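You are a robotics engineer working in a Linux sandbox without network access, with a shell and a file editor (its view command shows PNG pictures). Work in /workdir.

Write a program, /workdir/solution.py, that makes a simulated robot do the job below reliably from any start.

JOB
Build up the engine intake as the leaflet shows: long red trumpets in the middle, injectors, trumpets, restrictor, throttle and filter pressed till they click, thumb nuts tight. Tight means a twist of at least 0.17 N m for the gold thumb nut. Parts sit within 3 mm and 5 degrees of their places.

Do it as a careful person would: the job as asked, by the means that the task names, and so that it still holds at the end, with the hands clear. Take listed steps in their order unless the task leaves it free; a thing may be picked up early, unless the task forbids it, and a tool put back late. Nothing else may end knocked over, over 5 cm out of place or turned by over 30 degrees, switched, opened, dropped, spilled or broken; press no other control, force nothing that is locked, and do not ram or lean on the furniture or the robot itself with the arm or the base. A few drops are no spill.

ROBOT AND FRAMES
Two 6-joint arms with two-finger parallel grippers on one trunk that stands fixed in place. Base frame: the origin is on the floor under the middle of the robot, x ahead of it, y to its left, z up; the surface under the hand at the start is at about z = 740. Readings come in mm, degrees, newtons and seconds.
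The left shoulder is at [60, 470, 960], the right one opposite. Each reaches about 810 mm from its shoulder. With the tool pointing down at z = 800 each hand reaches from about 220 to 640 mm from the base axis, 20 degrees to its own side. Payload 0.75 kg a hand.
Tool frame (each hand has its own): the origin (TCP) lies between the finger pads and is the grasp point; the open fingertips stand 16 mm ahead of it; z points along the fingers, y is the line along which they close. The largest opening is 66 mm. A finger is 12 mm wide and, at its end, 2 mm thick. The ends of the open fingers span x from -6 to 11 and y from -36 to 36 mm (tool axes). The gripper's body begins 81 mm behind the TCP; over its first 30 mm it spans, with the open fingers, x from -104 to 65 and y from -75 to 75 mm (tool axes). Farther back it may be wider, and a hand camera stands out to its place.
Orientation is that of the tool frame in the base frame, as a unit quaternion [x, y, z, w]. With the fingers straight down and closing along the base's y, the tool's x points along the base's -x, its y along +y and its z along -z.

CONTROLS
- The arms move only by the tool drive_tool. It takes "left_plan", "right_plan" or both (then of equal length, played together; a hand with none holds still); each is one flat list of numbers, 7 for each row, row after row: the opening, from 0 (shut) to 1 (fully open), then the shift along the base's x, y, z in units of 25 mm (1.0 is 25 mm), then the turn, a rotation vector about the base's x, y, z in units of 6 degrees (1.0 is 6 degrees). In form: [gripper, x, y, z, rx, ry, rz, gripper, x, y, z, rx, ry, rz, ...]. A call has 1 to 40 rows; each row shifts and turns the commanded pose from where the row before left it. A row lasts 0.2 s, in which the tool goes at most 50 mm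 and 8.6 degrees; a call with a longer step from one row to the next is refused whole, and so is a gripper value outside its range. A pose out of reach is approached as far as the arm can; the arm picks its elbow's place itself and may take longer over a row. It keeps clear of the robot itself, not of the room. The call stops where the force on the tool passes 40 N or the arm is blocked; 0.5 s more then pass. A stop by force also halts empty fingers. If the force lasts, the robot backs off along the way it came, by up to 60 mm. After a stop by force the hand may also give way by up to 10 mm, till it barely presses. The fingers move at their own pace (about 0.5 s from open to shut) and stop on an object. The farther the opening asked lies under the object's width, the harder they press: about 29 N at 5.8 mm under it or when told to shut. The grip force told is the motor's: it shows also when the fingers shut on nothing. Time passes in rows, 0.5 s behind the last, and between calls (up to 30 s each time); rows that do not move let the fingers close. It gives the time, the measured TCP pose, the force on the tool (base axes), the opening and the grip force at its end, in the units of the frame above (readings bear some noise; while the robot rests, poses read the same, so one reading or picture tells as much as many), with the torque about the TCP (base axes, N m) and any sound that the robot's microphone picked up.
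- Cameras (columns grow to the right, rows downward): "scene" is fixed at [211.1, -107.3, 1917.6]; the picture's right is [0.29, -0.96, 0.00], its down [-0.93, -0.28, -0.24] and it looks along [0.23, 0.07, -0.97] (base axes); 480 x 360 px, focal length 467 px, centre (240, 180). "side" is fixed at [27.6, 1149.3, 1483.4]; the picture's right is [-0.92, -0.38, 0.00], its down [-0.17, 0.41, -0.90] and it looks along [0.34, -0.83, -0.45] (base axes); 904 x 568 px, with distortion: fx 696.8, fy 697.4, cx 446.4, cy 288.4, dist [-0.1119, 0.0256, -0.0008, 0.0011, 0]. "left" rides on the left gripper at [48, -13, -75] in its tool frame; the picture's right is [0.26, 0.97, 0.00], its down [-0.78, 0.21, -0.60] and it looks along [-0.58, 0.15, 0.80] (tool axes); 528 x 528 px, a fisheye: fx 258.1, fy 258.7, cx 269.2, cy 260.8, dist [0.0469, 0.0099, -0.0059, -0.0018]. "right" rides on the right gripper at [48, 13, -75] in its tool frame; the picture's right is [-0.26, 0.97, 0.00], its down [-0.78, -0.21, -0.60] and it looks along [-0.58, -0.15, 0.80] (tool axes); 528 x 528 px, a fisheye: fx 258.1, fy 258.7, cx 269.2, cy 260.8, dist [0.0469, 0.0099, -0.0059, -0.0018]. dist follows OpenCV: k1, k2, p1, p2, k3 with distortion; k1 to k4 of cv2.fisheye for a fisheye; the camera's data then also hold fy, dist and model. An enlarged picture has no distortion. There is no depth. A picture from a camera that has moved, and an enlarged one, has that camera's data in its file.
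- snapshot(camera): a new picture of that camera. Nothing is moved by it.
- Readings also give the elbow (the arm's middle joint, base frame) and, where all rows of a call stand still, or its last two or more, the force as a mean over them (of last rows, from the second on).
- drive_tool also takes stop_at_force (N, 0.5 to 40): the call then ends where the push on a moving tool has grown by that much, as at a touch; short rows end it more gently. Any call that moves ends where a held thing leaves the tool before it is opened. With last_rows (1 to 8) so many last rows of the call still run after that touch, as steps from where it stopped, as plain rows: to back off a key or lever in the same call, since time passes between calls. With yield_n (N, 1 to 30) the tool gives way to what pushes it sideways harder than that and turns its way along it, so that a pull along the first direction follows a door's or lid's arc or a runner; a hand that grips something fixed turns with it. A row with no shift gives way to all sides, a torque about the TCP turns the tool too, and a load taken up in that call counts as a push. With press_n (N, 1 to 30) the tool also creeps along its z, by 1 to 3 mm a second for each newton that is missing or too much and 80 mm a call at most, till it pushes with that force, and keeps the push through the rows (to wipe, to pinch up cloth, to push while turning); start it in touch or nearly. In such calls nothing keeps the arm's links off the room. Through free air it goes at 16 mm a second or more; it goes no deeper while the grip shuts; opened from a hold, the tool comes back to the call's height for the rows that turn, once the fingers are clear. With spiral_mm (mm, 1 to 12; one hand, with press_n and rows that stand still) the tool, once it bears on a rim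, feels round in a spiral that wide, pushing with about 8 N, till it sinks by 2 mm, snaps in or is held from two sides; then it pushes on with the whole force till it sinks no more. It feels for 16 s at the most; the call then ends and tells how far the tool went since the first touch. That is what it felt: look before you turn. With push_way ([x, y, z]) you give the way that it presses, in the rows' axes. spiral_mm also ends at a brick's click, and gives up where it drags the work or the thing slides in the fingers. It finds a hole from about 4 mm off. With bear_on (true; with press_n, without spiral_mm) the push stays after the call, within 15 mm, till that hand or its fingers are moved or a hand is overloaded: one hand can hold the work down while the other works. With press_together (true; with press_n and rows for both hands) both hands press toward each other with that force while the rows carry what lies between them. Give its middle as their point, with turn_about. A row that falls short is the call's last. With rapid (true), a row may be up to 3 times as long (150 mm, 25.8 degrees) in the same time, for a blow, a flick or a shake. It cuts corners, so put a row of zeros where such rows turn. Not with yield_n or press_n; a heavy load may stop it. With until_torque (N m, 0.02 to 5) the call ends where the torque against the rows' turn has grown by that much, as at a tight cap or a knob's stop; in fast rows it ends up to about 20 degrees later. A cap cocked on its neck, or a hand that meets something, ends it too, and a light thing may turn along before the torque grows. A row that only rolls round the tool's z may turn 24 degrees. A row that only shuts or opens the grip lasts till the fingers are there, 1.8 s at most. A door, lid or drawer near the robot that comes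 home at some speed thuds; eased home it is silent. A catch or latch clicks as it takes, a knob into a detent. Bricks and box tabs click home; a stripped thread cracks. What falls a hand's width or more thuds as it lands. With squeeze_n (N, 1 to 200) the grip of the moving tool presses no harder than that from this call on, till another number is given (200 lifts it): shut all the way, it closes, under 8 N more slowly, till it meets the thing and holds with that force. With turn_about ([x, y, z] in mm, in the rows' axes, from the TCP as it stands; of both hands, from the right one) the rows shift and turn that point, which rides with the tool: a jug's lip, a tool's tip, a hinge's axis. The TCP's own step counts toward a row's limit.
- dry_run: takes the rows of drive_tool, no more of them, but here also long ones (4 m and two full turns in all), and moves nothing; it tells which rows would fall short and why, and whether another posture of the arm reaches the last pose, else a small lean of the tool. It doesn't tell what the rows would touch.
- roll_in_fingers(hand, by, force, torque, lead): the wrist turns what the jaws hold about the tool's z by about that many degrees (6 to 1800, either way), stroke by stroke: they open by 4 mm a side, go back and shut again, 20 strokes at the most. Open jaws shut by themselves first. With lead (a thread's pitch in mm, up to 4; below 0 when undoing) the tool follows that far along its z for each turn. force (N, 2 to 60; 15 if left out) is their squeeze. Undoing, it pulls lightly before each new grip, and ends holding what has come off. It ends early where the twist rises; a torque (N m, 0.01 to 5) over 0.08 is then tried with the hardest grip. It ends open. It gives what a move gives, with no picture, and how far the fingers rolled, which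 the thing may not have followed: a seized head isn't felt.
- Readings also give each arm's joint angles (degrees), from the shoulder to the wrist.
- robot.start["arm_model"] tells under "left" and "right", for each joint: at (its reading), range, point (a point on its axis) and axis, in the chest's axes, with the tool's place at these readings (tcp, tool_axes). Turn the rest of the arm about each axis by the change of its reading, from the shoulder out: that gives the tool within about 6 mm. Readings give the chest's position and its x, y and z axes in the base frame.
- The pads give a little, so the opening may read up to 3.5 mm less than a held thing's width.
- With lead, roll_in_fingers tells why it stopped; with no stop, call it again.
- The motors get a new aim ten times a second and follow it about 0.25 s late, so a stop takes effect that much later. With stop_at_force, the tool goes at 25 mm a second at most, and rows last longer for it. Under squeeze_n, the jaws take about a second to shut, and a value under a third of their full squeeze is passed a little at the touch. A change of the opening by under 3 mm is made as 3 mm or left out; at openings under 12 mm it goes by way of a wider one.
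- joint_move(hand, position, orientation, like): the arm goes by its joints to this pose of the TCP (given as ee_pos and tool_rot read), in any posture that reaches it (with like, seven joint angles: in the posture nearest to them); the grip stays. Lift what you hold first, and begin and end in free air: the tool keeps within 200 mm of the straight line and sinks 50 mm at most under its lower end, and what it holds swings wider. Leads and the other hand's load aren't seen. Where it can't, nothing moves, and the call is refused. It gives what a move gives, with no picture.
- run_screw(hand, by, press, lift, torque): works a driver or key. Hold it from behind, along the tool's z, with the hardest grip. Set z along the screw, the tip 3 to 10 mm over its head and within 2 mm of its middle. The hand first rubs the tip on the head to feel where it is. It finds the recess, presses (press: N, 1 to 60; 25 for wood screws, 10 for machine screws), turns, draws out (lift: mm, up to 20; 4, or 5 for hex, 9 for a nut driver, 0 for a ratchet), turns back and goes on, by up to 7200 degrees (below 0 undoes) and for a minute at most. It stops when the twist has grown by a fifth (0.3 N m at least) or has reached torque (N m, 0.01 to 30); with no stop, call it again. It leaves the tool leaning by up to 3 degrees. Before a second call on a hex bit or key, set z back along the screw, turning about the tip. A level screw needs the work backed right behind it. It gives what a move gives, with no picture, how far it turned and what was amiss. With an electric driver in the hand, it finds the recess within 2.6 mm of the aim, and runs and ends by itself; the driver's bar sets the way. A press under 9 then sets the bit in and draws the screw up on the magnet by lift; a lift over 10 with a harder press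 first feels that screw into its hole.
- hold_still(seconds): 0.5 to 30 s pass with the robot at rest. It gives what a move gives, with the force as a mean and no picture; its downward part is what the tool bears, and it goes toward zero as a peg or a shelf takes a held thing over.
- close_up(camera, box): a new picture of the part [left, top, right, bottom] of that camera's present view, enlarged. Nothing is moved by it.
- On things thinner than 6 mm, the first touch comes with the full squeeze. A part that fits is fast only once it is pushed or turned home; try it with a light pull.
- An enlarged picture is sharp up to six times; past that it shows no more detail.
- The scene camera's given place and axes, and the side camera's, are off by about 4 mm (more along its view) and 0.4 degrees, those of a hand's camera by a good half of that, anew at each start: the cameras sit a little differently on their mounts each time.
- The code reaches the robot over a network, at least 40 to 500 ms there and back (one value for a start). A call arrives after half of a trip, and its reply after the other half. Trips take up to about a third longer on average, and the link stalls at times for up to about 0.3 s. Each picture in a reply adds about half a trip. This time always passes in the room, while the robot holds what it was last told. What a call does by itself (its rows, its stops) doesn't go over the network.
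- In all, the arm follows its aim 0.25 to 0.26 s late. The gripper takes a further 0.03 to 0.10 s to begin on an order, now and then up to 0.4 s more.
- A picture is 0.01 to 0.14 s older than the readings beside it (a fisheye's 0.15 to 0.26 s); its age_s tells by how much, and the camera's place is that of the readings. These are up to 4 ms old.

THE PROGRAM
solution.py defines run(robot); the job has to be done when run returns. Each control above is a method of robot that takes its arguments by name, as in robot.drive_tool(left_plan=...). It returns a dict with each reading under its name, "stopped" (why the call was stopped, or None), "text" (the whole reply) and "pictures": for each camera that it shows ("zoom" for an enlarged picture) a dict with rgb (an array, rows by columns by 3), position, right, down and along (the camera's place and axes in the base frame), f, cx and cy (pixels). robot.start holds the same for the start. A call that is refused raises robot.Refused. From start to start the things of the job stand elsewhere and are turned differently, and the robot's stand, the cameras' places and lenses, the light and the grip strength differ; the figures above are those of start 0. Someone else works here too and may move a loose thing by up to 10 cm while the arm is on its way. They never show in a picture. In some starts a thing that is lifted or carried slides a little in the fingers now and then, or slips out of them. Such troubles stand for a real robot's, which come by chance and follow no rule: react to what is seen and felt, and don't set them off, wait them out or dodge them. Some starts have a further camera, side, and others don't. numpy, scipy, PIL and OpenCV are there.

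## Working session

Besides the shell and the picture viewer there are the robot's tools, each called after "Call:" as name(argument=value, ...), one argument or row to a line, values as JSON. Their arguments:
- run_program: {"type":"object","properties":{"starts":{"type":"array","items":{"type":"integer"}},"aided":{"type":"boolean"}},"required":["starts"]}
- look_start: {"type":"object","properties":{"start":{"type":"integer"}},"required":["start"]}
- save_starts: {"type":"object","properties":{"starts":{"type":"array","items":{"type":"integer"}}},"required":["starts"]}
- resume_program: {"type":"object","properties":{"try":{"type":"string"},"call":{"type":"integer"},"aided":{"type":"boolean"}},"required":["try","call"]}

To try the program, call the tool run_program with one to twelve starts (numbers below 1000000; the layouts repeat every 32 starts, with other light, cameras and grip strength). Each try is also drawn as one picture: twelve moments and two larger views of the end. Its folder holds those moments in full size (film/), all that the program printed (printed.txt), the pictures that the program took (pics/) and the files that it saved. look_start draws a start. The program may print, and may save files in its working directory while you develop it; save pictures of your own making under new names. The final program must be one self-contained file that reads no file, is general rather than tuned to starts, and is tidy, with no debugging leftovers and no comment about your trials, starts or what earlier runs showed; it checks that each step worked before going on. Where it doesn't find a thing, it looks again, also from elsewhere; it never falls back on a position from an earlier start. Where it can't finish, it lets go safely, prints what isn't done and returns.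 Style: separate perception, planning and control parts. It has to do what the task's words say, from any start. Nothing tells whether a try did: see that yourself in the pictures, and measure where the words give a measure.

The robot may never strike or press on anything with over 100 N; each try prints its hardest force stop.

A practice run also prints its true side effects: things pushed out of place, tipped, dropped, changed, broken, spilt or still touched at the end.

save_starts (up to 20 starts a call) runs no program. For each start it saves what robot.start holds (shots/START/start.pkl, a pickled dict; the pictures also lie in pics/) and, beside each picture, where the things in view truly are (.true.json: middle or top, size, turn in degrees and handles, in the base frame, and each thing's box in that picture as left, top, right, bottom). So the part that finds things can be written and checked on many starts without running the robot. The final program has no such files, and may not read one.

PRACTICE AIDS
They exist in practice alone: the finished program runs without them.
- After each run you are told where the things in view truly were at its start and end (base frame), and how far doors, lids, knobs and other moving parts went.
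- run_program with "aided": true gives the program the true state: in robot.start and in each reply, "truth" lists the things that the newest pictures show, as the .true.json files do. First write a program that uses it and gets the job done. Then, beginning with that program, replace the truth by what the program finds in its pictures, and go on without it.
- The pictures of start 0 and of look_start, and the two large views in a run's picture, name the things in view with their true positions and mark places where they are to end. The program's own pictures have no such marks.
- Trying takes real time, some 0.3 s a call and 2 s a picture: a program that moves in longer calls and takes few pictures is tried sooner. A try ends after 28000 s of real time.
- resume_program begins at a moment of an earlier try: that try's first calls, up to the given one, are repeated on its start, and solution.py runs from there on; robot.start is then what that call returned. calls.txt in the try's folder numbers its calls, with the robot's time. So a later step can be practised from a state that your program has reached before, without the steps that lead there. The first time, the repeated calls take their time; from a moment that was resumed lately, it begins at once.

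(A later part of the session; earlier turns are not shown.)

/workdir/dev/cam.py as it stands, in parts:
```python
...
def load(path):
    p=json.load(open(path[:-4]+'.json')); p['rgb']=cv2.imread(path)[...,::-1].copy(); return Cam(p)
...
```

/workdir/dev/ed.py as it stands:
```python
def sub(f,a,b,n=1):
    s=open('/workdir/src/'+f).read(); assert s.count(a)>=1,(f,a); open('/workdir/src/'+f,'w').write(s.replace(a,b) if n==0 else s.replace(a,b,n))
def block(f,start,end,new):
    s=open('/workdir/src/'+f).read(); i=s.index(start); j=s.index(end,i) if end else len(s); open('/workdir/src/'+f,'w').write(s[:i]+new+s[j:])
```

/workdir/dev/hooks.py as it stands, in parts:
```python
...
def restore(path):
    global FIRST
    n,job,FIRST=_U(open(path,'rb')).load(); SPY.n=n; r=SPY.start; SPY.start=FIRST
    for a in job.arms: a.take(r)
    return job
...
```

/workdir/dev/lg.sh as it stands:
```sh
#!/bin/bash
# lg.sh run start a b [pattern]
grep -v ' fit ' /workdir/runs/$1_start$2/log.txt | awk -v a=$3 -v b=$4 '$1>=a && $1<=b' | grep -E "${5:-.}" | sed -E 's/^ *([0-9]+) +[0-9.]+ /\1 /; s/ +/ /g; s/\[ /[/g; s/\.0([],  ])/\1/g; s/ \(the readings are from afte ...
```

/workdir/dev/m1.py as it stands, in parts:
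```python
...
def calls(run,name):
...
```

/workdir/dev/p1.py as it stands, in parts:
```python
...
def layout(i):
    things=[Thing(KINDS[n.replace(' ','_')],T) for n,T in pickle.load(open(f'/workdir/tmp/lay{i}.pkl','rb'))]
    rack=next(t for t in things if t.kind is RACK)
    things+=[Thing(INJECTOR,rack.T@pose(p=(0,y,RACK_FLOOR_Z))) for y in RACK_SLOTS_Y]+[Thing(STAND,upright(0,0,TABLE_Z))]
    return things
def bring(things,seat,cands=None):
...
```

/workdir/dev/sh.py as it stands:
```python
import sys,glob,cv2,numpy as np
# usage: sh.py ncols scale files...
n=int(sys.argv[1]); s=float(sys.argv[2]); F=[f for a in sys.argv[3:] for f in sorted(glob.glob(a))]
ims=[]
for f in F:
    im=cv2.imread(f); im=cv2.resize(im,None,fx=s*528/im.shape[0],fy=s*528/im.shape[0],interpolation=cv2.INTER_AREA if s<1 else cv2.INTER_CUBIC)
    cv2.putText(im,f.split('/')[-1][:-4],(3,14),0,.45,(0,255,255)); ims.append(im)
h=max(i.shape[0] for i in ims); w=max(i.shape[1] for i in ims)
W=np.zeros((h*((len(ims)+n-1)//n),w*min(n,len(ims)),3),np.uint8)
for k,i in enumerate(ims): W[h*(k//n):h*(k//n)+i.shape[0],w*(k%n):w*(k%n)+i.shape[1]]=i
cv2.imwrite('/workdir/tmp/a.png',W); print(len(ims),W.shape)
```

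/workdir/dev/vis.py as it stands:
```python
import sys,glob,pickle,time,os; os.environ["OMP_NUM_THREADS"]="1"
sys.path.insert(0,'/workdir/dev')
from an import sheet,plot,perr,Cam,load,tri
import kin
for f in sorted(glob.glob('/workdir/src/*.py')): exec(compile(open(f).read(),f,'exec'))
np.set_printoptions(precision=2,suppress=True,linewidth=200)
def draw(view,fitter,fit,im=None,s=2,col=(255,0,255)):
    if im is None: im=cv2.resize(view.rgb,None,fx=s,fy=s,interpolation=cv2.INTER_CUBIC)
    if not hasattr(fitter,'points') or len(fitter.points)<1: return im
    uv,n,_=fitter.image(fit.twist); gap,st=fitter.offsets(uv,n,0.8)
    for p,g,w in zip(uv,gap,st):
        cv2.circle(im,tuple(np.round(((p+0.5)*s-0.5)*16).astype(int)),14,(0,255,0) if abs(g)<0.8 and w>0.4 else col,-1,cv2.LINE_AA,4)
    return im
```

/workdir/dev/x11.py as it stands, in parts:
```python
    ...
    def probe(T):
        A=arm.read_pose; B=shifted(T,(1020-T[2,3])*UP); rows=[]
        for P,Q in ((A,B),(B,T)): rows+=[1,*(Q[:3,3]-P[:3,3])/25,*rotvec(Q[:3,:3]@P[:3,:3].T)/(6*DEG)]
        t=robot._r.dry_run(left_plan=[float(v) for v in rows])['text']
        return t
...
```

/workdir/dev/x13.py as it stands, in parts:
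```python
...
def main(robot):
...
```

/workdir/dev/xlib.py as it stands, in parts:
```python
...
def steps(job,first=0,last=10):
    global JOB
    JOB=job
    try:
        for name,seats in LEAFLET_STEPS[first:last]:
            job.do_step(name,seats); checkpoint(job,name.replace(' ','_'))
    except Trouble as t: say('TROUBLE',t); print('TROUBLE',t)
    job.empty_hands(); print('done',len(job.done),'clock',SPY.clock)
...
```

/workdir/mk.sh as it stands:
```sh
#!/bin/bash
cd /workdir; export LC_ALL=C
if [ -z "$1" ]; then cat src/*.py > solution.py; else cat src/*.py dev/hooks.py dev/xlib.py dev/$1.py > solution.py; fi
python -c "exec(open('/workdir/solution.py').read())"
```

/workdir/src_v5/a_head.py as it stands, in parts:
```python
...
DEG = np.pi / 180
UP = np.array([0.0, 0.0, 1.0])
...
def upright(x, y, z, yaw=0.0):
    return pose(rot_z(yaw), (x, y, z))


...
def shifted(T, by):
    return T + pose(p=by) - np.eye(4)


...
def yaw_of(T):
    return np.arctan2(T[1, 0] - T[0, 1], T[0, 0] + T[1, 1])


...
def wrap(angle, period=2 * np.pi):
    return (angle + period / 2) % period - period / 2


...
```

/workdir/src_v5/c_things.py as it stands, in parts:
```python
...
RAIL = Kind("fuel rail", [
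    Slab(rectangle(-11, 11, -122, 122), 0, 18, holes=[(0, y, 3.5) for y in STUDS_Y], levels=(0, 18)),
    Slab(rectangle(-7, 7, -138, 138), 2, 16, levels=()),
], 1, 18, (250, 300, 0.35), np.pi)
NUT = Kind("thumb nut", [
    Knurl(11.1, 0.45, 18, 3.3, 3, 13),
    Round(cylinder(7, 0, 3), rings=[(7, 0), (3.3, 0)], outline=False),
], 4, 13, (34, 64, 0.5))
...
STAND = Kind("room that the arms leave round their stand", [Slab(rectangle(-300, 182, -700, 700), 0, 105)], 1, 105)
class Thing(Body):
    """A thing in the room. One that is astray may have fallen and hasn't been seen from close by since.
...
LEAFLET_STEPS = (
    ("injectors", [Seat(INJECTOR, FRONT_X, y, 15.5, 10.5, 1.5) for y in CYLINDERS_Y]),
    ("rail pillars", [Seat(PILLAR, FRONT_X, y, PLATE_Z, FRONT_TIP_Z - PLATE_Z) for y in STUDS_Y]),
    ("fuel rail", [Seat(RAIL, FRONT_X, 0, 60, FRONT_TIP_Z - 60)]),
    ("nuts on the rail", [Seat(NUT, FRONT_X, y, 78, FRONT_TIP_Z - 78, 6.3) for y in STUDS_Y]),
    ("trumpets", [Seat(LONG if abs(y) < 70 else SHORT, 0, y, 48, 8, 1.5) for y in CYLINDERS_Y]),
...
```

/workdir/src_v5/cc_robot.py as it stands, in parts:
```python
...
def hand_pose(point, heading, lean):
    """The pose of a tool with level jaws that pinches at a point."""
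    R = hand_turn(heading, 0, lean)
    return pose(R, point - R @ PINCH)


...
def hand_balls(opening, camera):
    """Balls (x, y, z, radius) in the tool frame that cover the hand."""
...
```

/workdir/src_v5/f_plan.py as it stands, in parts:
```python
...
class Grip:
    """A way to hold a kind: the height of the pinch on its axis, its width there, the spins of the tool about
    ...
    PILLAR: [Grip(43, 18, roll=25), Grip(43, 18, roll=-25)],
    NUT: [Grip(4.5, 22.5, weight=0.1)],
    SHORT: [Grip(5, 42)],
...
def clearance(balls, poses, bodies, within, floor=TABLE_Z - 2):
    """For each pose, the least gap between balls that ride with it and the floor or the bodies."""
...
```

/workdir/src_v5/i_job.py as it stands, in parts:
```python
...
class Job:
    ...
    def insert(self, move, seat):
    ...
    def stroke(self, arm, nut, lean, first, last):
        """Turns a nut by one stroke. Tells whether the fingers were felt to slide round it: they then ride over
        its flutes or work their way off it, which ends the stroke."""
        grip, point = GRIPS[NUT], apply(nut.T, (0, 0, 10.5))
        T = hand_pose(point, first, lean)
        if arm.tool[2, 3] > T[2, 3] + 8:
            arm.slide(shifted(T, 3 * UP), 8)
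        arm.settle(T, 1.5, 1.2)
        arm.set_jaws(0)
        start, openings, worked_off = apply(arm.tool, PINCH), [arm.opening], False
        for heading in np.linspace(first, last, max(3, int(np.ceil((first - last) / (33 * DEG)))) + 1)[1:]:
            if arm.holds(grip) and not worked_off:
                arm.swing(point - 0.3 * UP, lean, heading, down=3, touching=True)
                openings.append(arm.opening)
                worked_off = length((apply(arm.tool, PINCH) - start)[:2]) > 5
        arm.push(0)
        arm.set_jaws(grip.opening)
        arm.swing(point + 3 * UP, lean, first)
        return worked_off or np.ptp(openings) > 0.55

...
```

```bash
cd /workdir; cat dev/dk.py; head -c 1500 runs/028_start0/log.txt; dev/lg.sh 031 33 195 225 | head -20
```

```text
from vis import *
out=pickle.load(open('../runs/028_start0/probe.pkl','rb'))
balls=hand_balls(66,np.array([48,-13,-75.]))
for xm,zt in [(x,z) for x in (150,160,170,180) for z in (820,835,850,870)]:
    deck=Body([Slab(rectangle(-300,xm,-700,700),600,zt)],np.eye(4)); res=[]
    for y,z,h,l,x in out:
        if x<160: continue
        T=hand_pose(np.array([x,y,z],float),h*DEG,l*DEG)
        res.append(clearance(balls,[shifted(T,k*UP) for k in range(0,200,10)],[deck],60.0,0).min())
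    print(xm,zt,np.round(res).astype(int),'sd %.1f'%np.std(res))
   2    6.9 every row is in reach
   2    6.9 90 751 -110 10 241.875 left hand would fall short: row 2 (row 2: the arm would meet the robot's body; short by 9.0 mm and 0.0 degrees; another posture of the arm reaches the last pose)
   2    6.9 90 751 -110 30 232.03125 left hand would fall short: row 2 (row 2: the arm would meet the robot's body; short by 28.0 mm and 0.0 degrees; no clear posture reaches the last pose from here; it does with the tool turned by [4.0,
   2    6.9 90 751 -110 50 232.03125 left hand would fall short: row 2 (row 2: the arm would meet the robot's body; short by 12.0 mm and 0.0 degrees; no clear posture reaches the last pose from here; it does with the tool turned by [3.0,
   2    6.9 90 751 -90 10 238.59375 left hand would fall short: row 2 (row 2: the arm would meet the robot's body; short by 26.0 mm and 0.0 degrees; no clear posture reaches the last pose from here; it does with the tool turned by [0.0,
   2    6.9 90 751 -90 30 255.0 left hand would fall short: row 2 (row 2: the arm would meet the robot's body; short by 5.0 mm and 0.0 degrees; no clear posture reaches the last pose from here; it does with the tool turned by [0.0, 
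   2    6.9 90 751 -90 50 255.0 left hand would fall short: row 2 (row 2: the arm would meet the robot's body; short by 30.0 mm and 0.0 degrees; no clear posture reaches the last pose from here; it does with the tool turned by [0.0,
   2    6.9 90 751 -66 10 248.4375 left hand would fall short: row 2 (row 2: the arm would195 CHECKPOINT rail_pillars
195 ===== fuel rail [-78. 0. 60.]
195 PLAN 3.5 left lean 30 pick -93 place -90 l30 r0 h12 final [266. -93.] [427. 14. 800.]
204 load [-1.7 1. -0.4] tilt 0.3 open 22 T [264, -91] z[782, 801] yaw -94 tilt 0
206 load [-1.7 0.9 -0.3] tilt 0 open 22 T [429, 18] z[846, 865] yaw -90 tilt 0
215 UNSETTLED [-42. 39. 76. -34. 48. 64.]
215 hover off [1.6 0.6 35.1 -0.1 0.4 0.4] F [-2. 3. 0.] open 22.0
216 AIM True off [-0. 0. 26.1 -0. 0.1 -0.1] F [-8. 6. 1.] open 22.0
218 low True off [0.5 -1.4 0.1 -0. -0.1 -0.3] F [-4. 6. 5.] open 22.0
219 push 5 off [0.8 -1.6 0.1 -0. -0. -0.1] F [-4. 4. 9.] open 22.0
220 load [-1.7 1. -0.3] tilt 0.2 open 22 T [427, 14] z[800, 818] yaw -90 tilt 0
224 SEEN fuel rail 0.85 [0.3 -0. 0.7 0. 0. -0.1] y-0.1 T [427, 14] z[800, 818] yaw -90 tilt 0
225 CHECKPOINT fuel_rail
225 ===== thumb nut [-78. -70. 78.]
225 PLAN 1.1 left lean 25 pick 10 place -70 l25 r-0 h12 final [512. 236.] [427. -56. 818.]
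```

```bash
cd /workdir/dev; cat > dk2.py <<'E'
from vis import *
out=pickle.load(open('../runs/028_start0/probe.pkl','rb'))
balls=hand_balls(66,np.array([48,-13,-75.])); balls[:, 3] += np.interp(-balls[:, 2], (-10, 70), (0, 4))
deck=Thing(STAND,upright(0,0,740))
for y,z,h,l,x in out:
    T=hand_pose(np.array([x,y,z],float),h*DEG,l*DEG)
    print(y,z,h,l,round(x),'%.0f'%clearance(balls,[shifted(T,k*UP) for k in range(0,200,10)],[deck],60.0,0).min(),end=' | ')
E
python dk2.py
```

```text
90 751 -110 10 242 -16 | 90 751 -110 30 232 -16 | 90 751 -110 50 232 -7 | 90 751 -90 10 239 -20 | 90 751 -90 30 255 -11 | 90 751 -90 50 255 -11 | 90 751 -66 10 248 -20 | 90 751 -66 30 271 -11 | 90 751 -66 50 285 -8 | 90 751 -45 10 245 -18 | 90 751 -45 30 271 -14 | 90 751 -45 50 298 -5 | 90 751 -20 10 248 -18 | 90 751 -20 30 278 -11 | 90 751 -20 50 317 -7 | 90 751 0 10 252 -14 | 90 751 0 30 281 -8 | 90 751 0 50 330 -6 | 90 780 -66 10 242 -10 | 90 810 -66 10 225 -12 | 90 840 -66 10 153 -12 | 90 870 -66 10 153 18 | 250 751 -50 15 252 -19 | 350 751 -30 15 258 -11 | 470 751 0 15 265 -8 | 560 751 25 15 252 -9 | 
```

```bash
cd /workdir; cat > tmp/e.py <<'E'
import sys; sys.path.insert(0,'/workdir/dev')
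from ed import *
sub('f_plan.py','    NUT: [Grip(4.5, 22.5, weight=0.1)],','    RAIL: [Grip(14, 22, (-90, 90), 1.3, roll=roll) for roll in (-15, 15)],\n    NUT: [Grip(4.5, 22.5, weight=0.1)],')
E
python tmp/e.py; cd dev; cat > p6.py <<'E'
from p1 import *
for lay in (11,1):
  for x in (268,264,255,245):
    things=layout(lay); rail=next(t for t in things if t.kind is RAIL); rail.T[0,3]=x; jig=things[0]
    for name,seats in LEAFLET_STEPS[:2]:
        for s in seats:
            t=next(t for t in things if t.kind is s.kind and t.seat is None); t.seat=s; t.T=jig.T@s.T
    t0=time.time(); print(lay,x,bring(things,LEAFLET_STEPS[2][1][0]),'%.0fs'%(time.time()-t0),flush=True)
E
python p6.py
```

```text
11 268  L30/2 0s
11 264  L35/10 1s
11 255  L*25/10> L20/1 3s
11 245  L*20/10> L20/1 3s
1 268  L25/2 0s
1 264  L30/6 0s
1 255  L*20/10> R25/1 3s
1 245  L*20/10> R25/1 3s
```

```bash
cd /workdir; cat > dev/res.sh <<'E'
#!/bin/bash
# res.sh run_start cpname first last -> builds a resume script
cd /workdir
printf "def main(robot):\n    steps(restore('/workdir/runs/$1/cp_$2.pkl'),$3,$4)\n" > dev/xr.py; ./mk.sh xr && grep "CHECKPOINT $2" runs/$1/log.txt
E
chmod +x dev/res.sh; dev/res.sh 031_start43 rail_pillars 2 3
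```

```text
 202  345.8 CHECKPOINT rail_pillars
```

Call:
resume_program(
  try="031_start43",
  call=202,
  aided=true,
)

```text
start 43: the program ran to its end; ended at 427 s after 48 calls; force stops 0; side effects: none; picture: runs/032_start43/film.png
truly, at the start (base frame, mm): rail pillar middle [605.0, 210.0, 763.0], turned -87.0 degrees; rail pillar middle [526.0, 261.0, 763.0], turned -79.0 degrees; fuel rail middle [264.0, -100.0, 749.0], turned -92.0 degrees; plenum cover middle [574.0, 360.0, 778.0], turned -14.0 degrees; fuel injector middle [338.0, 146.0, 773.0], turned -88.0 degrees; fuel injector middle [340.0, 91.0, 773.0], turned -88.0 degrees; fuel injector middle [343.0, 36.0, 773.0], turned -88.0 degrees; fuel injector middle [345.0, -19.0, 773.0], turned -88.0 degrees; gold thumb nut middle [369.0, 318.0, 746.0], turned -64.0 degrees; gold thumb nut middle [352.0, 225.0, 746.0], turned -103.0 degrees; short intake trumpet middle [339.0, -122.0, 758.0], turned -78.0 degrees; long intake trumpet middle [326.0, -293.0, 765.0], turned -111.0 degrees; long intake trumpet middle [447.0, -203.0, 765.0], turned -107.0 degrees; short intake trumpet middle [429.0, -420.0, 758.0], turned -63.0 degrees; gold thumb nut middle [281.0, 145.0, 746.0], turned -65.0 degrees; gold thumb nut middle [501.0, 204.0, 746.0], turned -61.0 degrees
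truly, at the end (base frame, mm): rail pillar middle [426.0, -55.0, 777.0], turned -94.0 degrees; rail pillar middle [427.0, 85.0, 777.0], turned -127.0 degrees; fuel rail middle [427.0, 14.0, 809.0], turned -90.0 degrees; plenum cover middle [574.0, 360.0, 778.0], turned -14.0 degrees; fuel injector middle [423.0, -20.0, 782.0], turned -90.0 degrees; fuel injector middle [423.0, 120.0, 782.0], turned -91.0 degrees; fuel injector middle [423.0, 50.0, 782.0], turned -90.0 degrees; fuel injector middle [423.0, -90.0, 782.0], turned -91.0 degrees; gold thumb nut middle [369.0, 318.0, 746.0], turned -64.0 degrees; gold thumb nut middle [352.0, 225.0, 746.0], turned -103.0 degrees; short intake trumpet middle [339.0, -122.0, 758.0], turned -78.0 degrees; long intake trumpet middle [326.0, -293.0, 765.0], turned -111.0 degrees; long intake trumpet middle [447.0, -203.0, 765.0], turned -107.0 degrees; short intake trumpet middle [429.0, -420.0, 758.0], turned -63.0 degrees; gold thumb nut middle [281.0, 145.0, 746.0], turned -65.0 degrees; gold thumb nut middle [501.0, 204.0, 746.0], turned -61.0 degrees
done 3 clock 427.0
real 78s
```

```bash
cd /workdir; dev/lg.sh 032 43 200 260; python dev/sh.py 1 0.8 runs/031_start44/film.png
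```

```text
202 ===== fuel rail [-78. 0. 60.]
202 PLAN 11 left lean 20 pick -93 place -15 l20 r-15 h14 relay [255. -100.] [530. 270. 740.]
209 load [1.6 0.2 1. ] tilt 13.3 open 21.9 T [268, -102] z[783, 807] yaw -92 tilt 14
211 load [0.5 0.3 1.6] tilt 0.5 open 21.9 T [535, 271] z[753, 773] yaw -14 tilt 2
218 hover l pinch [34.7 255.4 21.8] h -15 l 21 F [6. -2. -10.] Mz 0.07 open 21.9
219 AIM True
220 down [5.4 -2.2 0.4]
223 PLAN 0.9 left lean 20 pick -15 place -90 l20 r0 h12 final [535. 268.] [418. 14. 800.]
233 load [-1.9 0.3 -1.6] tilt 1.5 open 21.9 T [544, 267] z[784, 803] yaw -16 tilt 0
235 load [-1.9 0.1 -2.1] tilt 0.9 open 21.9 T [425, 17] z[842, 862] yaw -90 tilt 2
239 hover off [0.9 -0.6 34.9 -0.3 0.5 -0.3] F [12. -10. -8.] open 21.9
240 AIM True off [-0.7 -0.4 26. 0.2 -0. -0.2] F [-5. 5. 0.] open 21.9
242 low True off [0.2 -1.3 0.3 -0.8 0.3 -0.1] F [3. -0. 6.] open 21.9
243 push 5 off [0.1 -1.2 0.3 -0.8 0.2 -0.1] F [1. -0. 7.] open 21.9
244 load [-1.9 0.1 -1.9] tilt 1 open 21.9 T [427, 14] z[800, 818] yaw -90 tilt 0
248 SEEN fuel rail 0.90 [0.7 -0.8 3. 0.1 0.3 -0.3] y-0.5 T [427, 14] z[800, 818] yaw -90 tilt 0
249 CHECKPOINT fuel_rail
1 (422, 541, 3)
```

View /workdir/runs/031_start44/film.png

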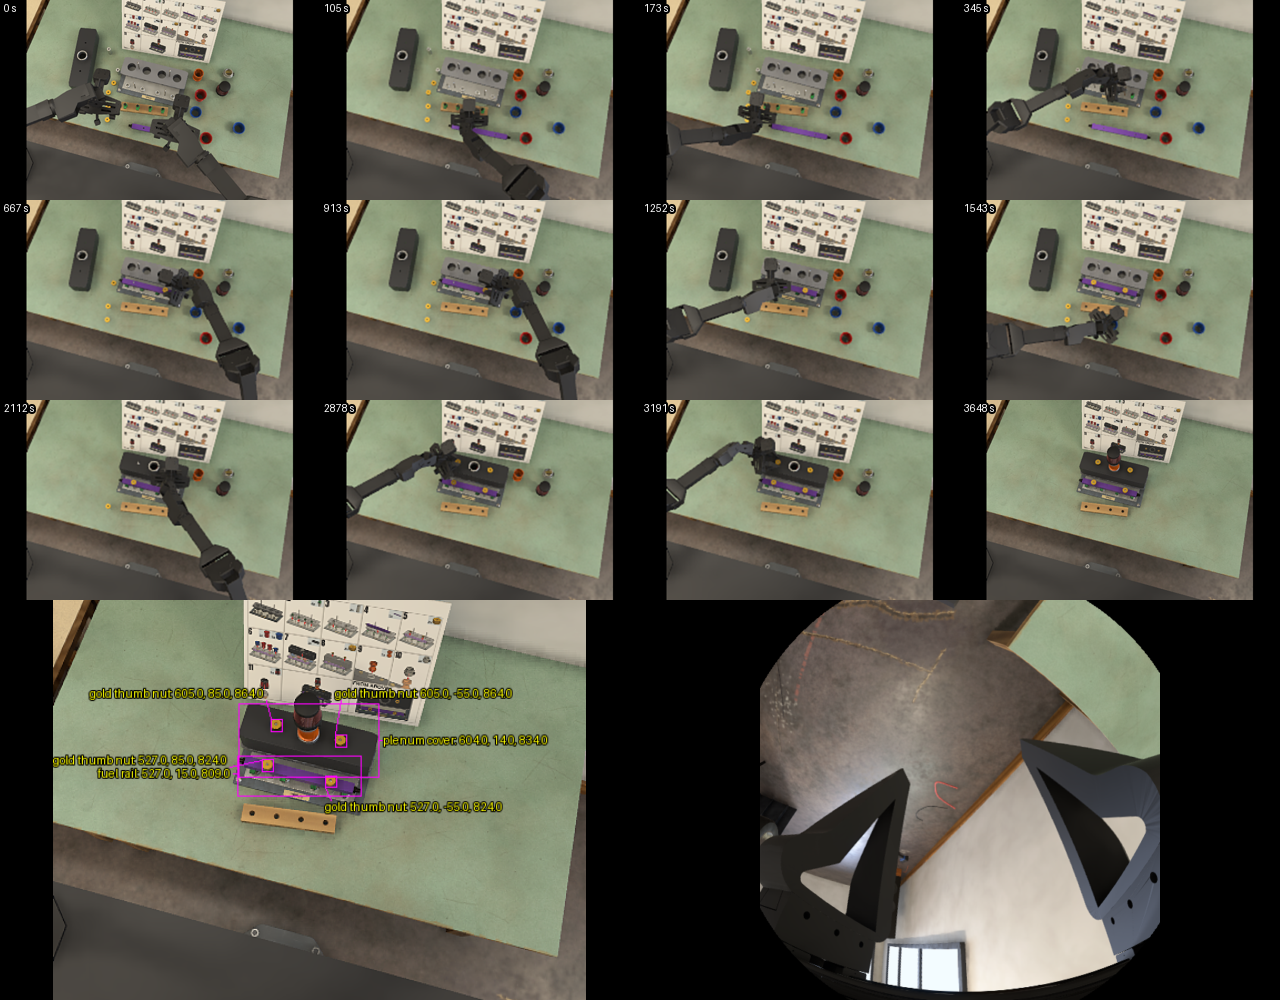

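```bash
cd /workdir; grep -l -i crack runs/031_*/log.txt; cat runs/031_*/log.txt | grep -o "heard[^']*" | sort | uniq -c; cat dev/nut2.py; dev/lg.sh 031 44 1560 1605 'stroke|SEEN' | cut -c1-140
```

```text
     81 heard: snap
from vis import *
import re
res=[]
for run in sorted(glob.glob('/workdir/runs/%s_start*'%sys.argv[1])):
    last=None; line=''; sign=''
    for l in open(run+'/log.txt'):
        w=l.split()
        if len(w)<3 or not w[0].isdigit(): continue
        if w[2]=='STROKES':
            print(line); v=[float(x) for x in l.split('[')[1].split(']')[0].split()]; line='%s %s l%d s%d:'%(run[-2:],w[0],v[0],v[1]-v[2]); last=None
        if w[2]=='stroke':
            m=np.array(re.findall(r'\[\S+ (\S+) z\S+ o([\d.]+)',l),float).reshape(-1,2)
            sign=('o' if len(m) and np.ptp(m[:,1])>0.55 else '')+('w' if len(m) and m[:,0].max()>5 else '')+('S' if 'STOP' in l else '')
        if w[2]=='SEEN' and w[3]=='thumb' and line:
            f=glob.glob(run+'/fits/%04d_*nut.pkl'%int(w[0]))[0]; y=yaw_of(pickle.load(open(f,'rb'))['fit'])/DEG
            t=re.search(r'yaw (\S+)',l); ty=float(t[1]) if t else 0; z=float(l.split('[')[1].split()[2])
            if last and z<3.2: line+=' %s%+.0f|%.0f'%(sign,wrap(y-last[0],20),-wrap(ty-last[1],360))
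            last=(y,ty)
    print(line)
1560 stroke False [0.09 0.5 z-0.8 o20.5] [0.03 1.1 z-0.4 o20.5] [0.25 0.6 z-0.3 o20.5]
1561 SEEN thumb nut 0.55 [-0.6 0.2 1.1 -0.1 -0.2 0. ] y117.1 T [605, -55] z[858, 871] yaw -145 tilt 0
1569 stroke True [0.24 0.7 z0.1 o20.5] [0.13 1.4 z0.1 o20.5] [0.17 1.6 z-0.3 o21.8]
1570 SEEN thumb nut 0.54 [-0.4 0.2 0.9 -0.1 -0.3 0. ] y112.4 T [605, -55] z[858, 871] yaw -170 tilt 0
1577 stroke True [-0.15 0.5 z-0.2 o21.4] [0.34 1.4 z0.1 o20.5] [0.41 1 z-0.3 o21.8]
1578 SEEN thumb nut 0.55 [-0.6 -0.1 0.8 -0.1 -0.2 0. ] y107.9 T [605, -55] z[858, 871] yaw -174 tilt 0
1585 stroke True [0.16 1.1 z-0.2 o21.8] [0.06 1.7 z0.2 o20.5] [0.27 2.1 z-0 o21.4]
1586 SEEN thumb nut 0.57 [-0.5 -0.2 0.7 -0.1 -0.2 0. ] y104.8 T [605, -55] z[858, 871] yaw -178 tilt 0
1594 stroke True [0.22 0.7 z-0.2 o21.8] [-0.08 1.8 z0.3 o20.5] [0.34 1.8 z0 o21.4]
1595 SEEN thumb nut 0.55 [-0.8 0. 0.9 -0.1 -0.2 0. ] y103.7 T [605, -55] z[858, 871] yaw -179 tilt 0
1603 stroke True [-0.22 1.3 z-0.3 o21.8] [-0.08 1.8 z0.1 o20.8] [0.44 1.7 z0.1 o21.4]
1604 SEEN thumb nut 0.55 [-0.6 -0.2 0.9 -0.1 -0.2 0. ] y103.2 T [605, -55] z[858, 871] yaw -179 tilt 0
```

```bash
cd /workdir/dev; python nut2.py 031 | awk '{n=NF; s=""; for(i=(n>14?n-9:5);i<=n;i++) s=s" "$i; print $1,$2,$3,$4,s}'
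```

```text
    
33 249 l0 s130:  +5|135 +5|135 +5|135 +4|135 +6|135 +7|133 ow+1|19 ow-5|5 ow-1|1 ow-1|1
33 503 l0 s130:  +5|135 +5|135 +5|135 +6|135 +5|135 +5|135 ow+7|33 w-1|1 w-2|2 w-1|-0
33 966 l35 s110:  +6|113 -10|111 +6|114 -9|109 +4|116 -9|109 ow-7|67 o-1|2 o-1|1 o-1|1
33 1225 l35 s130:  +6|135 +4|136 +6|134 +5|135 +5|135 +5|135 o+9|52 o-2|2 o-2|1 ow-1|2
    
36 283 l0 s130:  +4|135 +5|135 +6|134 +5|135 +5|135 +5|135 o-6|26 ow-1|1 ow-1|1 ow-1|1
36 522 l30 s110:  +7|113 -9|109 +4|116 +8|111 +6|114 +8|112 +6|114 o-0|40 o-1|1 o-1|1
36 1011 l35 s110:  +5|115 +9|111 +6|114 -10|110 +5|115 o-7|67 o-4|4 o-2|2 o-1|1 o-2|2
36 1301 l45 s70:  -4|64 +6|74 -2|61 +5|75 -9|69 +2|78 o-6|46 o+3|17 o-1|1 o-1|1
    
39 244 l35 s90:  -10|90 +10|90 -9|89 -10|90 +9|91 o-1|81 o+8|12 o-0|-0 o-1|1 o-0|-0
39 566 l0 s130:  +6|135 +4|135 +6|135 +5|135 +5|135 +8|132 ow-10|10 w-0|-0 -0|-0 ow-3|3
39 1004 l50 s70:  -8|69 +4|75 +8|72 -5|65 +5|75 o-0|60 +5|75 o-1|61 +4|75 o+1|60
39 1333 l30 s110:  +8|112 +7|113 +10|110 +5|115 +9|111 +7|113 o-4|64 ow-1|1 o-1|1 o-1|1
    
    
44 300 l35 s90:  +10|90 +10|90 -8|89 +9|91 -9|89 -10|90 o+10|30 w-0|-0 o-2|2 o-1|1
44 600 l30 s110:  +3|116 -8|109 +4|116 -9|109 +2|118 -7|106 o+8|33 o-3|2 o-1|1 o-1|2
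44 1112 l50 s50:  -5|45 -5|45 -5|44 -6|46 -4|44 o-5|25 o-5|4 o-3|4 o-1|1 o-1|-0
44 1641 l45 s70:  +4|76 +10|70 +3|77 +4|77 o-1|61 +6|74 o-1|61 +3|77 o+1|39 o-1|1
    
45 267 l35 s90:  +10|90 -9|90 +9|90 +10|91 -10|89 -9|89 o-9|69 o-1|-0 o-1|1 o-2|2
45 553 l0 s130:  +5|135 +4|136 +6|134 +5|135 +5|135 +4|135 o+7|33 o-1|1 w-1|1 w-1|1
45 1037 l50 s50:  -5|45 -5|46 -3|43 -6|46 -5|44 -6|46 o+6|34 o-1|-0 o-1|1 o-1|1
45 1549 l30 s110:  +7|114 +8|111 +6|115 +5|114 +9|112 +7|113 o-7|46 ow-2|2 o-2|1 ow-3|3
    
46 265 l35 s90:  o-9|9 o-3|3 o-0|-0 ow-10|11 o-6|5 o-4|5 o-5|5 o-3|2 w+0|-0 w-0|-0
46 691 l0 s130:  +5|134 +5|135 +5|136 +5|135 +6|134 +10|130 o-5|5 ow-2|2 o-1|1 ow-1|1
46 1152 l50 s70:  +1|78 o+3|57 +7|73 o-6|26 -1|1 -1|1 -0|-0 o-1|1 o-0|-0 o-1|1
46 1530 l30 s110:  +8|112 +10|110 +6|115 +9|111 +7|113 +9|111 +5|115 o-3|63 o-2|1 ow-1|1
    
47 268 l5 s130:  +5|135 +5|135 +5|135 +4|135 +6|134 +4|136 +5|135 o+3|116 o-3|3 o-1|1
47 520 l30 s110:  +5|115 -10|110 +5|115 +10|110 +6|115 -10|110 o+5|55 o-1|1 o-1|1 o-1|1
47 1004 l45 s110:  +6|114 -6|107 +1|118 -9|110 +5|114 +8|112 o-6|46 o-1|1 o-1|1 ow-1|1
47 1284 l45 s70:  -9|69 +4|76 +6|74 o-2|62 +2|78 o+2|58 o-6|27 o-1|-0 o-1|1 o-1|-0
```

```bash
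cd /workdir/dev; cat > nut3.py <<'E'
from vis import *
import re
def load(runs):
  D=[]
  for run in sorted(sum([glob.glob('/workdir/runs/%s_start*'%r) for r in runs],[])):
    if not os.path.exists(run+'/calls.pkl'): continue
    C={c[0]:c for c in pickle.load(open(run+'/calls.pkl','rb'))}; last=None; cur=None
    for l in open(run+'/log.txt'):
        w=l.split()
        if len(w)<3 or not w[0].isdigit(): continue
        if w[2]=='STROKES':
            v=[float(x) for x in l.split('[')[1].split(']')[0].split()]; cur=dict(run=run[-11:],n=w[0],arm=w[3],lean=v[0],span=v[1]-v[2],s=[]); D.append(cur); last=None
        if w[2]=='stroke':
            m=np.array(re.findall(r'\[(\S+) (\S+) z\S+ o([\d.]+)',l),float).reshape(-1,3); n=int(w[0])
            o0=C[n-3-len(m)][3][cur['arm']+'_opening']; st=dict(o=np.r_[o0,m[:,2]],w=m[:,1],mz=m[:,0])
        if w[2]=='SEEN' and w[3]=='thumb' and cur:
            f=glob.glob(run+'/fits/%04d_*nut.pkl'%int(w[0]))[0]; y=yaw_of(pickle.load(open(f,'rb'))['fit'])/DEG
            t=re.search(r'yaw (\S+)',l); ty=float(t[1]) if t else np.nan; z=float(l.split('[')[1].split()[2])
            if last and st: cur['s'].append(dict(st,turn=wrap(y-last[0],20),true=-wrap(ty-last[1],360),z=z))
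            last=(y,ty); st=None
        if w[2]=='=====': cur=None
  return D
import os
if __name__=='__main__':
    D=load(sys.argv[1:]); pickle.dump(D,open('../tmp/nuts.pkl','wb'))
    rise=lambda o: (o-np.minimum.accumulate(o)).max()
    for d in D:
        free=[s for s in d['s'] if s['true']>0.8*d['span']-8]; tight=[s for s in d['s'] if abs(s['true'])<4.5]
        print(d['run'],d['n'],'l%d s%d'%(d['lean'],d['span']),'free',len(free),'ptp',sum(np.ptp(s['o'])>.55 for s in free),'rise',sum(rise(s['o'])>.55 for s in free),'w',sum(s['w'].max(initial=0)>5 for s in free),'| tight',' '.join('%.1f%s'%(rise(s['o']),'w'*int(s['w'].max(initial=0)>5)) for s in tight))
E
python nut3.py 027 031
```

```text
027_start10 240 l5 s130 free 16 ptp 1 rise 0 w 0 | tight 1.1 1.1
027_start10 475 l30 s110 free 19 ptp 2 rise 0 w 0 | tight 1.1 0.7w 1.1
027_start10 955 l40 s110 free 19 ptp 1 rise 0 w 0 | tight 1.5w 1.5 1.1
027_start10 1221 l45 s70 free 30 ptp 10 rise 0 w 0 | tight 
027_start11 307 l5 s130 free 16 ptp 0 rise 0 w 0 | tight 1.2w 1.2w 1.0w
/027_start2 250 l25 s130 free 16 ptp 0 rise 0 w 0 | tight 0.0w 0.0w 0.0w
/027_start2 475 l15 s130 free 16 ptp 1 rise 0 w 0 | tight 1.3 1.3 1.0
/027_start2 959 l40 s90 free 24 ptp 0 rise 0 w 0 | tight 0.7 0.6 0.6
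/027_start2 1255 l40 s90 free 24 ptp 0 rise 0 w 0 | tight 1.3 1.3
/027_start3 268 l10 s130 free 16 ptp 0 rise 0 w 0 | tight 0.0w 0.0w
/027_start3 499 l0 s130 free 16 ptp 1 rise 0 w 0 | tight 0.0w 0.0w
/027_start3 946 l40 s110 free 19 ptp 1 rise 0 w 0 | tight 1.5 1.3 1.1
/027_start3 1213 l25 s110 free 19 ptp 0 rise 0 w 0 | tight 0.8 1.1
/027_start7 270 l35 s90 free 24 ptp 1 rise 0 w 0 | tight 1.2 1.2
/027_start7 548 l0 s130 free 16 ptp 2 rise 1 w 0 | tight 0.0w
/027_start7 1034 l50 s70 free 21 ptp 9 rise 0 w 0 | tight 
/027_start7 1281 l40 s130 free 16 ptp 1 rise 0 w 0 | tight 1.5 1.5 1.2
/027_start8 252 l5 s130 free 16 ptp 1 rise 0 w 0 | tight 0.2w 1.2
/027_start8 476 l0 s130 free 16 ptp 1 rise 0 w 0 | tight 0.3w 0.0w
/027_start8 893 l35 s110 free 20 ptp 5 rise 1 w 0 | tight 1.1 1.2 1.4
/027_start8 1157 l35 s130 free 16 ptp 1 rise 0 w 0 | tight 0.3w 0.9
/027_start9 328 l5 s130 free 16 ptp 0 rise 0 w 0 | tight 1.0w 0.2w
/027_start9 561 l25 s110 free 19 ptp 1 rise 0 w 0 | tight 1.3 1.0
/027_start9 1047 l40 s110 free 19 ptp 0 rise 0 w 0 | tight 0.0w
/027_start9 1304 l45 s90 free 24 ptp 1 rise 0 w 0 | tight 0.7 1.0
031_start33 249 l0 s130 free 16 ptp 0 rise 0 w 0 | tight 0.0w 0.9w
031_start33 503 l0 s130 free 16 ptp 1 rise 0 w 0 | tight 0.0w 0.0w 0.0w
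031_start33 966 l35 s110 free 19 ptp 1 rise 0 w 0 | tight 0.9 0.6 0.9
031_start33 1225 l35 s130 free 16 ptp 1 rise 0 w 0 | tight 1.5 1.2 0.9w
031_start36 283 l0 s130 free 16 ptp 1 rise 0 w 0 | tight 0.0w 0.0w 0.0w
031_start36 522 l30 s110 free 19 ptp 1 rise 0 w 0 | tight 1.1 1.1
031_start36 1011 l35 s110 free 19 ptp 0 rise 0 w 0 | tight 1.1 1.4 1.4 1.1
031_start36 1301 l45 s70 free 30 ptp 7 rise 0 w 0 | tight 1.1 1.4
031_start39 244 l35 s90 free 24 ptp 1 rise 1 w 0 | tight 1.2 1.2 1.2
031_start39 566 l0 s130 free 16 ptp 1 rise 0 w 0 | tight 0.0w 0.0 1.2w
031_start39 1004 l50 s70 free 31 ptp 15 rise 0 w 0 | tight 
031_start39 1333 l30 s110 free 19 ptp 0 rise 0 w 0 | tight 0.3w 1.5 1.5
031_start44 300 l35 s90 free 24 ptp 1 rise 0 w 0 | tight 0.0w 1.6 1.3
031_start44 600 l30 s110 free 19 ptp 1 rise 0 w 0 | tight 1.3 1.3 1.3
031_start44 1112 l50 s50 free 48 ptp 35 rise 0 w 0 | tight 1.3 0.9 1.0 1.0
031_start44 1641 l45 s70 free 30 ptp 9 rise 0 w 0 | tight 1.0
031_start45 267 l35 s90 free 24 ptp 2 rise 1 w 0 | tight 1.1 1.5 1.1
031_start45 553 l0 s130 free 16 ptp 0 rise 0 w 0 | tight 1.5 0.0w 0.0w
031_start45 1037 l50 s50 free 48 ptp 18 rise 1 w 0 | tight 1.1 1.5 1.5
031_start45 1549 l30 s110 free 19 ptp 0 rise 0 w 0 | tight 1.5w 1.5 1.1w
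031_start46 265 l35 s90 free 24 ptp 1 rise 0 w 0 | tight 1.3 1.3 1.3 1.0 0.0w 0.3w
031_start46 691 l0 s130 free 16 ptp 0 rise 0 w 0 | tight 0.7w 1.3 1.3w
031_start46 1152 l50 s70 free 30 ptp 13 rise 0 w 0 | tight 0.3 0.5 0.5 0.8 0.8 0.8
031_start46 1530 l30 s110 free 19 ptp 0 rise 0 w 0 | tight 1.3 1.0w
031_start47 268 l5 s130 free 16 ptp 2 rise 1 w 0 | tight 1.3 1.0
031_start47 520 l30 s110 free 19 ptp 1 rise 0 w 0 | tight 1.0 1.0 1.3
031_start47 1004 l45 s110 free 19 ptp 2 rise 0 w 0 | tight 1.3 1.3 1.3w
031_start47 1284 l45 s70 free 30 ptp 10 rise 0 w 0 | tight 0.7 0.7 0.7
```

```bash
cd /workdir/dev; python - <<'E'
import pickle,numpy as np,collections
D=pickle.load(open('../tmp/nuts.pkl','rb')); rise=lambda o: (o-np.minimum.accumulate(o)).max()
c=collections.Counter()
for d in D:
    for k,s in enumerate(d['s'][:-1]):
        if s['true']>0.8*d['span']-8 and d['s'][k+1]['true']>0.8*d['span']-8: c[round(rise(s['o']),1)]+=1
print(sorted(c.items()))
E
cd ..; cat > tmp/e.py <<'E'
import sys; sys.path.insert(0,'/workdir/dev')
from ed import *
sub('i_job.py','''Tells whether the fingers were felt to slide round it: they then ride over
        its flutes or work their way off it, which ends the stroke."""''','''Tells whether the fingers were felt to slide round it: its rim then forces
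        them apart, or they work their way off it, which ends the stroke."""''')
sub('i_job.py','np.ptp(openings) > 0.55','np.max(openings - np.minimum.accumulate(openings)) > 0.45')
E
python tmp/e.py; dev/lg.sh 031 46 560 669 'stroke|SEEN' | cut -c1-125 | tail -32
```

```text
[(np.float64(0.0), 1057), (np.float64(0.3), 2), (np.float64(0.4), 3)]
560 SEEN thumb nut 0.80 [-0.1 0.7 0.4 -0.1 -0. -0. ] y-39.7 T [477, -5] z[818, 831] yaw 58 tilt 0
568 stroke True [0.11 1.7 z-0.6 o22] [0.20 3 z-1 o20.5] [0.27 4.6 z-1.1 o21.2]
569 SEEN thumb nut 0.81 [-0. 0.7 0. -0. 0. -0. ] y-42.6 T [477, -5] z[818, 831] yaw 35 tilt 0
577 stroke True [0.14 1.8 z0.8 o20.5] [0.01 1.3 z-0.2 o21.5] [0.04 3.7 z-0.7 o20.8]
578 SEEN thumb nut 0.81 [-0.2 0.7 0.3 -0. -0. -0. ] y-49.3 T [477, -5] z[818, 831] yaw 28 tilt 0
586 stroke True [-0.04 1.2 z-0.9 o21] [0.17 1.6 z-1 o21.8] [0.29 2 z-1.1 o20.2]
587 SEEN thumb nut 0.81 [-0.1 0.6 0.2 -0.1 -0. -0. ] y-58.3 T [477, -5] z[818, 831] yaw 19 tilt 0
595 stroke True [-0.17 1 z-0 o21.8] [0.14 0.4 z-0.8 o21.5] [-0.06 2 z-1.4 o20.5]
596 SEEN thumb nut 0.82 [0.2 0.6 0.4 -0. -0. -0. ] y-61.8 T [477, -5] z[818, 831] yaw 16 tilt 0
604 stroke True [0.06 1.3 z0.4 o21.8] [0.00 1.1 z-0.4 o21.5] [-0.19 0.2 z-1.1 o20.5]
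605 SEEN thumb nut 0.82 [0.2 0.4 0.1 -0.1 -0. -0. ] y-62 T [477, -5] z[818, 831] yaw 16 tilt 0
612 stroke True [-0.20 1.4 z0.2 o21.8] [0.28 2.5 z-0.8 o20.5] [-0.01 7.7 z-1 o20]
613 SEEN thumb nut 0.82 [-0. 0.7 0. -0.1 -0. -0. ] y-72 T [477, -5] z[818, 831] yaw 5 tilt 0
621 stroke True [0.20 1.6 z-0.2 o21.8] [0.22 0.7 z-0.9 o20.5] [0.22 2.4 z-1 o21.8]
622 SEEN thumb nut 0.81 [0. 0.5 0.3 -0. -0. -0. ] y-77.8 T [477, -5] z[818, 831] yaw 0 tilt 0
630 stroke True [0.20 1.4 z-0 o21.2] [-0.03 0.8 z-1.3 o20.5] [0.27 2.6 z-1 o22]
631 SEEN thumb nut 0.81 [-0. 0.8 0.2 -0.1 -0. -0. ] y-82.2 T [477, -5] z[818, 831] yaw -5 tilt 0
639 stroke True [0.25 1.8 z-0.7 o20.5] [-0.18 2.3 z-1.2 o21.2] [0.04 4.8 z-1.1 o21.5]
640 SEEN thumb nut 0.82 [0. 0.6 0.2 -0. -0. -0. ] y-87.2 T [477, -5] z[818, 831] yaw -10 tilt 0
648 stroke True [0.20 2 z-0.3 o20.5] [-0.01 0.4 z-0.6 o21.5] [0.36 1.6 z-1.1 o21.5]
649 SEEN thumb nut 0.81 [0.2 0.6 0.4 -0.1 -0. -0. ] y-89.7 T [477, -5] z[818, 831] yaw -12 tilt 0
659 stroke True [0.21 2.4 z-0.3 o20.5] [0.09 6.7 z-1.5 o20.5]
660 SEEN thumb nut 0.81 [-0.2 0.8 0.1 -0.1 -0. -0. ] y-89.4 T [477, -5] z[818, 831] yaw -12 tilt 0
667 stroke True [-0.02 2.7 z-0.3 o20.2] [0.09 6.2 z-0.8 o20.5]
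668 SEEN thumb nut 0.81 [0.1 0.6 0.1 -0.1 -0. -0. ] y-89.5 T [477, -5] z[818, 831] yaw -12 tilt 0
```

```bash
cd /workdir/dev; python - <<'E'
import pickle,numpy as np
D=pickle.load(open('../tmp/nuts.pkl','rb'))
for d in D:
    t=[s['true'] for s in d['s']]; k=next((i for i in range(3,len(t)) if t[i]<0.8*d['span']-8 or t[i]>200),len(t))
    print(d['run'][-11:],d['n'],d['arm'][0],'l%d'%d['lean'],'free total %d'%sum(t[:k]),'then',[int(x) for x in t[k:]],'sum',int(sum(t[:k+1])))
E
dev/lg.sh 031 46 255 266 2>/dev/null; ./lg.sh 031 46 475 560 'stroke|SEEN' | cut -c1-125
```

```text
027_start10 240 r l5 free total 2164 then [5, 6, 0, 2] sum 2169
027_start10 475 l l30 free total 2148 then [13, 1, 0, 1] sum 2161
027_start10 955 r l40 free total 2122 then [70, 2, 1, 2] sum 2192
027_start10 1221 l l45 free total 2135 then [] sum 2135
027_start11 307 r l5 free total 2151 then [9, 1, 1, 0] sum 2160
/027_start2 250 r l25 free total 2151 then [1, 0, 0] sum 2152
/027_start2 475 l l15 free total 2145 then [28, 2, 1, 1] sum 2173
/027_start2 959 r l40 free total 2161 then [10, 1, 1, 2] sum 2171
/027_start2 1255 l l40 free total 2160 then [38, 1, 1] sum 2198
/027_start3 268 r l10 free total 2154 then [21, 1, 0] sum 2175
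/027_start3 499 l l0 free total 2145 then [18, 0, 0] sum 2163
/027_start3 946 r l40 free total 2124 then [71, 2, 2, 1] sum 2195
/027_start3 1213 l l25 free total 2127 then [47, 0, 1] sum 2174
/027_start7 270 l l35 free total 2175 then [1, 1] sum 2176
/027_start7 548 l l0 free total 2154 then [2] sum 2156
/027_start7 1034 r l50 free total 1436 then [] sum 1436
/027_start7 1281 l l40 free total 2132 then [50, 1, 1, 1] sum 2182
/027_start8 252 r l5 free total 2137 then [18, 3, 2] sum 2155
/027_start8 476 l l0 free total 2139 then [17, 1, 0] sum 2156
/027_start8 893 r l35 free total 2180 then [2, 2, 1] sum 2182
/027_start8 1157 l l35 free total 2133 then [94, 1, 1] sum 2227
/027_start9 328 r l5 free total 2160 then [10, 6, 1, 0] sum 2170
/027_start9 561 l l25 free total 2127 then [37, 1, 1] sum 2164
/027_start9 1047 r l40 free total 2141 then [41, 1] sum 2182
/027_start9 1304 l l45 free total 2153 then [37, 2, 1] sum 2190
031_start33 249 r l0 free total 2149 then [19, 5, 1, 1] sum 2168
031_start33 503 l l0 free total 2144 then [33, 1, 2, 0] sum 2177
031_start33 966 r l35 free total 2137 then [67, 2, 1, 1] sum 2204
031_start33 1225 l l35 free total 2136 then [52, 2, 1, 2] sum 2188
031_start36 283 r l0 free total 2136 then [26, 1, 1, 1] sum 2162
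031_start36 522 l l30 free total 2126 then [40, 1, 1] sum 2166
031_start36 1011 r l35 free total 2129 then [67, 4, 2, 1, 2] sum 2196
031_start36 1301 l l45 free total 2145 then [46, 17, 1, 1] sum 2191
031_start39 244 l l35 free total 2165 then [12, 0, 1, 0] sum 2177
031_start39 566 l l0 free total 2146 then [10, 0, 0, 3] sum 2156
031_start39 1004 l l50 free total 2157 then [] sum 2157
031_start39 1333 l l30 free total 2131 then [64, 1, 1, 1] sum 2195
031_start44 300 r l35 free total 2148 then [30, 0, 2, 1] sum 2178
031_start44 600 l l30 free total 2144 then [33, 2, 1, 2] sum 2177
031_start44 1112 r l50 free total 2154 then [25, 4, 4, 1, 0] sum 2179
031_start44 1641 l l45 free total 2148 then [39, 1] sum 2187
031_start45 267 l l35 free total 2165 then [0, 1, 2] sum 2165
031_start45 553 l l0 free total 2148 then [33, 1, 1, 1] sum 2181
031_start45 1037 l l50 free total 2181 then [0, 1, 1] sum 2181
031_start45 1549 l l30 free total 2146 then [46, 2, 1, 3] sum 2192
031_start46 265 l l35 free total 2152 then [51, 9, 30, 3, 6, 30, 5, 6, 23, 7, 9, 3, 0, 11, 5, 5, 5, 2, 0, 0] sum 2203
031_start46 691 l l0 free total 2152 then [5, 2, 1, 1] sum 2157
031_start46 1152 l l50 free total 2140 then [26, 1, 1, 0, 1, 0, 1] sum 2166
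031_start46 1530 l l30 free total 2130 then [63, 1, 1] sum 2193
031_start47 268 r l5 free total 2148 then [3, 1] sum 2151
031_start47 520 l l30 free total 2120 then [55, 1, 1, 1] sum 2175
031_start47 1004 r l45 free total 2136 then [46, 1, 1, 1] sum 2182
031_start47 1284 l l45 free total 2156 then [27, 0, 1, 0] sum 2183
478 stroke False [0.07 1.4 z1.5 o20.5] [0.06 1.6 z1.4 o20.5] [0.12 1.3 z1.1 o20.5]
479 SEEN thumb nut 0.81 [0.1 0.8 0.4 -0.1 -0. -0. ] y-10.3 T [477, -5] z[818, 831] yaw -73 tilt 0
487 stroke False [0.09 1.3 z1.8 o20.5] [0.03 1 z1.6 o20.5] [0.11 0.9 z1.4 o20.5]
488 SEEN thumb nut 0.81 [0.3 0.6 0.2 -0.1 0.1 -0. ] y-19 T [477, -5] z[818, 831] yaw -162 tilt 0
496 stroke True [0.30 1.2 z0.2 o20.5] [0.11 1 z-0.7 o22] [0.13 2.3 z-0.7 o21]
497 SEEN thumb nut 0.80 [0.1 0.5 0.3 -0.1 0. -0. ] y-10.6 T [477, -5] z[818, 831] yaw 147 tilt 0
505 stroke True [0.17 1.9 z0.6 o22] [0.32 0.7 z0 o21] [0.14 1.9 z-0.8 o21.8]
506 SEEN thumb nut 0.81 [-0. 0.7 0.3 -0. -0. -0. ] y-19.4 T [477, -5] z[818, 831] yaw 138 tilt 0
514 stroke True [0.10 1.3 z-0.6 o20.5] [0.17 0.7 z-0.7 o21.8] [0.20 1.7 z-0.9 o20.5]
515 SEEN thumb nut 0.82 [0. 0.8 -0. -0. -0. -0. ] y-29.1 T [477, -5] z[818, 831] yaw 108 tilt 0
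522 stroke True [0.05 2.3 z0.3 o21.8] [0.14 3.3 z-0.6 o21]
523 SEEN thumb nut 0.82 [0. 0.5 0.3 -0.1 -0. -0. ] y-32.8 T [477, -5] z[818, 831] yaw 105 tilt 0
531 stroke True [0.05 1.3 z0.6 o21.8] [0.20 0.8 z-0.2 o21.2] [0.17 2.9 z-0.7 o21.2]
532 SEEN thumb nut 0.81 [0.1 0.5 0.2 -0.1 -0. -0. ] y-38.1 T [477, -5] z[818, 831] yaw 99 tilt 0
541 stroke True [0.15 1.6 z-0.1 o22] [0.17 1.6 z-0.8 o20.5] [0.27 2 z-0.7 o20.8]
542 SEEN thumb nut 0.82 [-0.1 0.6 0.2 0. -0. -0. ] y-28.5 T [477, -5] z[818, 831] yaw 69 tilt 0
550 stroke True [-0.11 1.1 z-0 o21.2] [-0.07 0.3 z-1 o21.8] [0.28 2.7 z-0.7 o20.2]
551 SEEN thumb nut 0.81 [0.1 0.8 0.2 -0.1 -0. -0. ] y-33.6 T [477, -5] z[818, 831] yaw 64 tilt 0
559 stroke True [-0.17 1.8 z-0.5 o21.8] [0.10 1.2 z-0.7 o21.2] [0.11 2.9 z-0.7 o20.5]
560 SEEN thumb nut 0.80 [-0.1 0.7 0.4 -0.1 -0. -0. ] y-39.7 T [477, -5] z[818, 831] yaw 58 tilt 0
```

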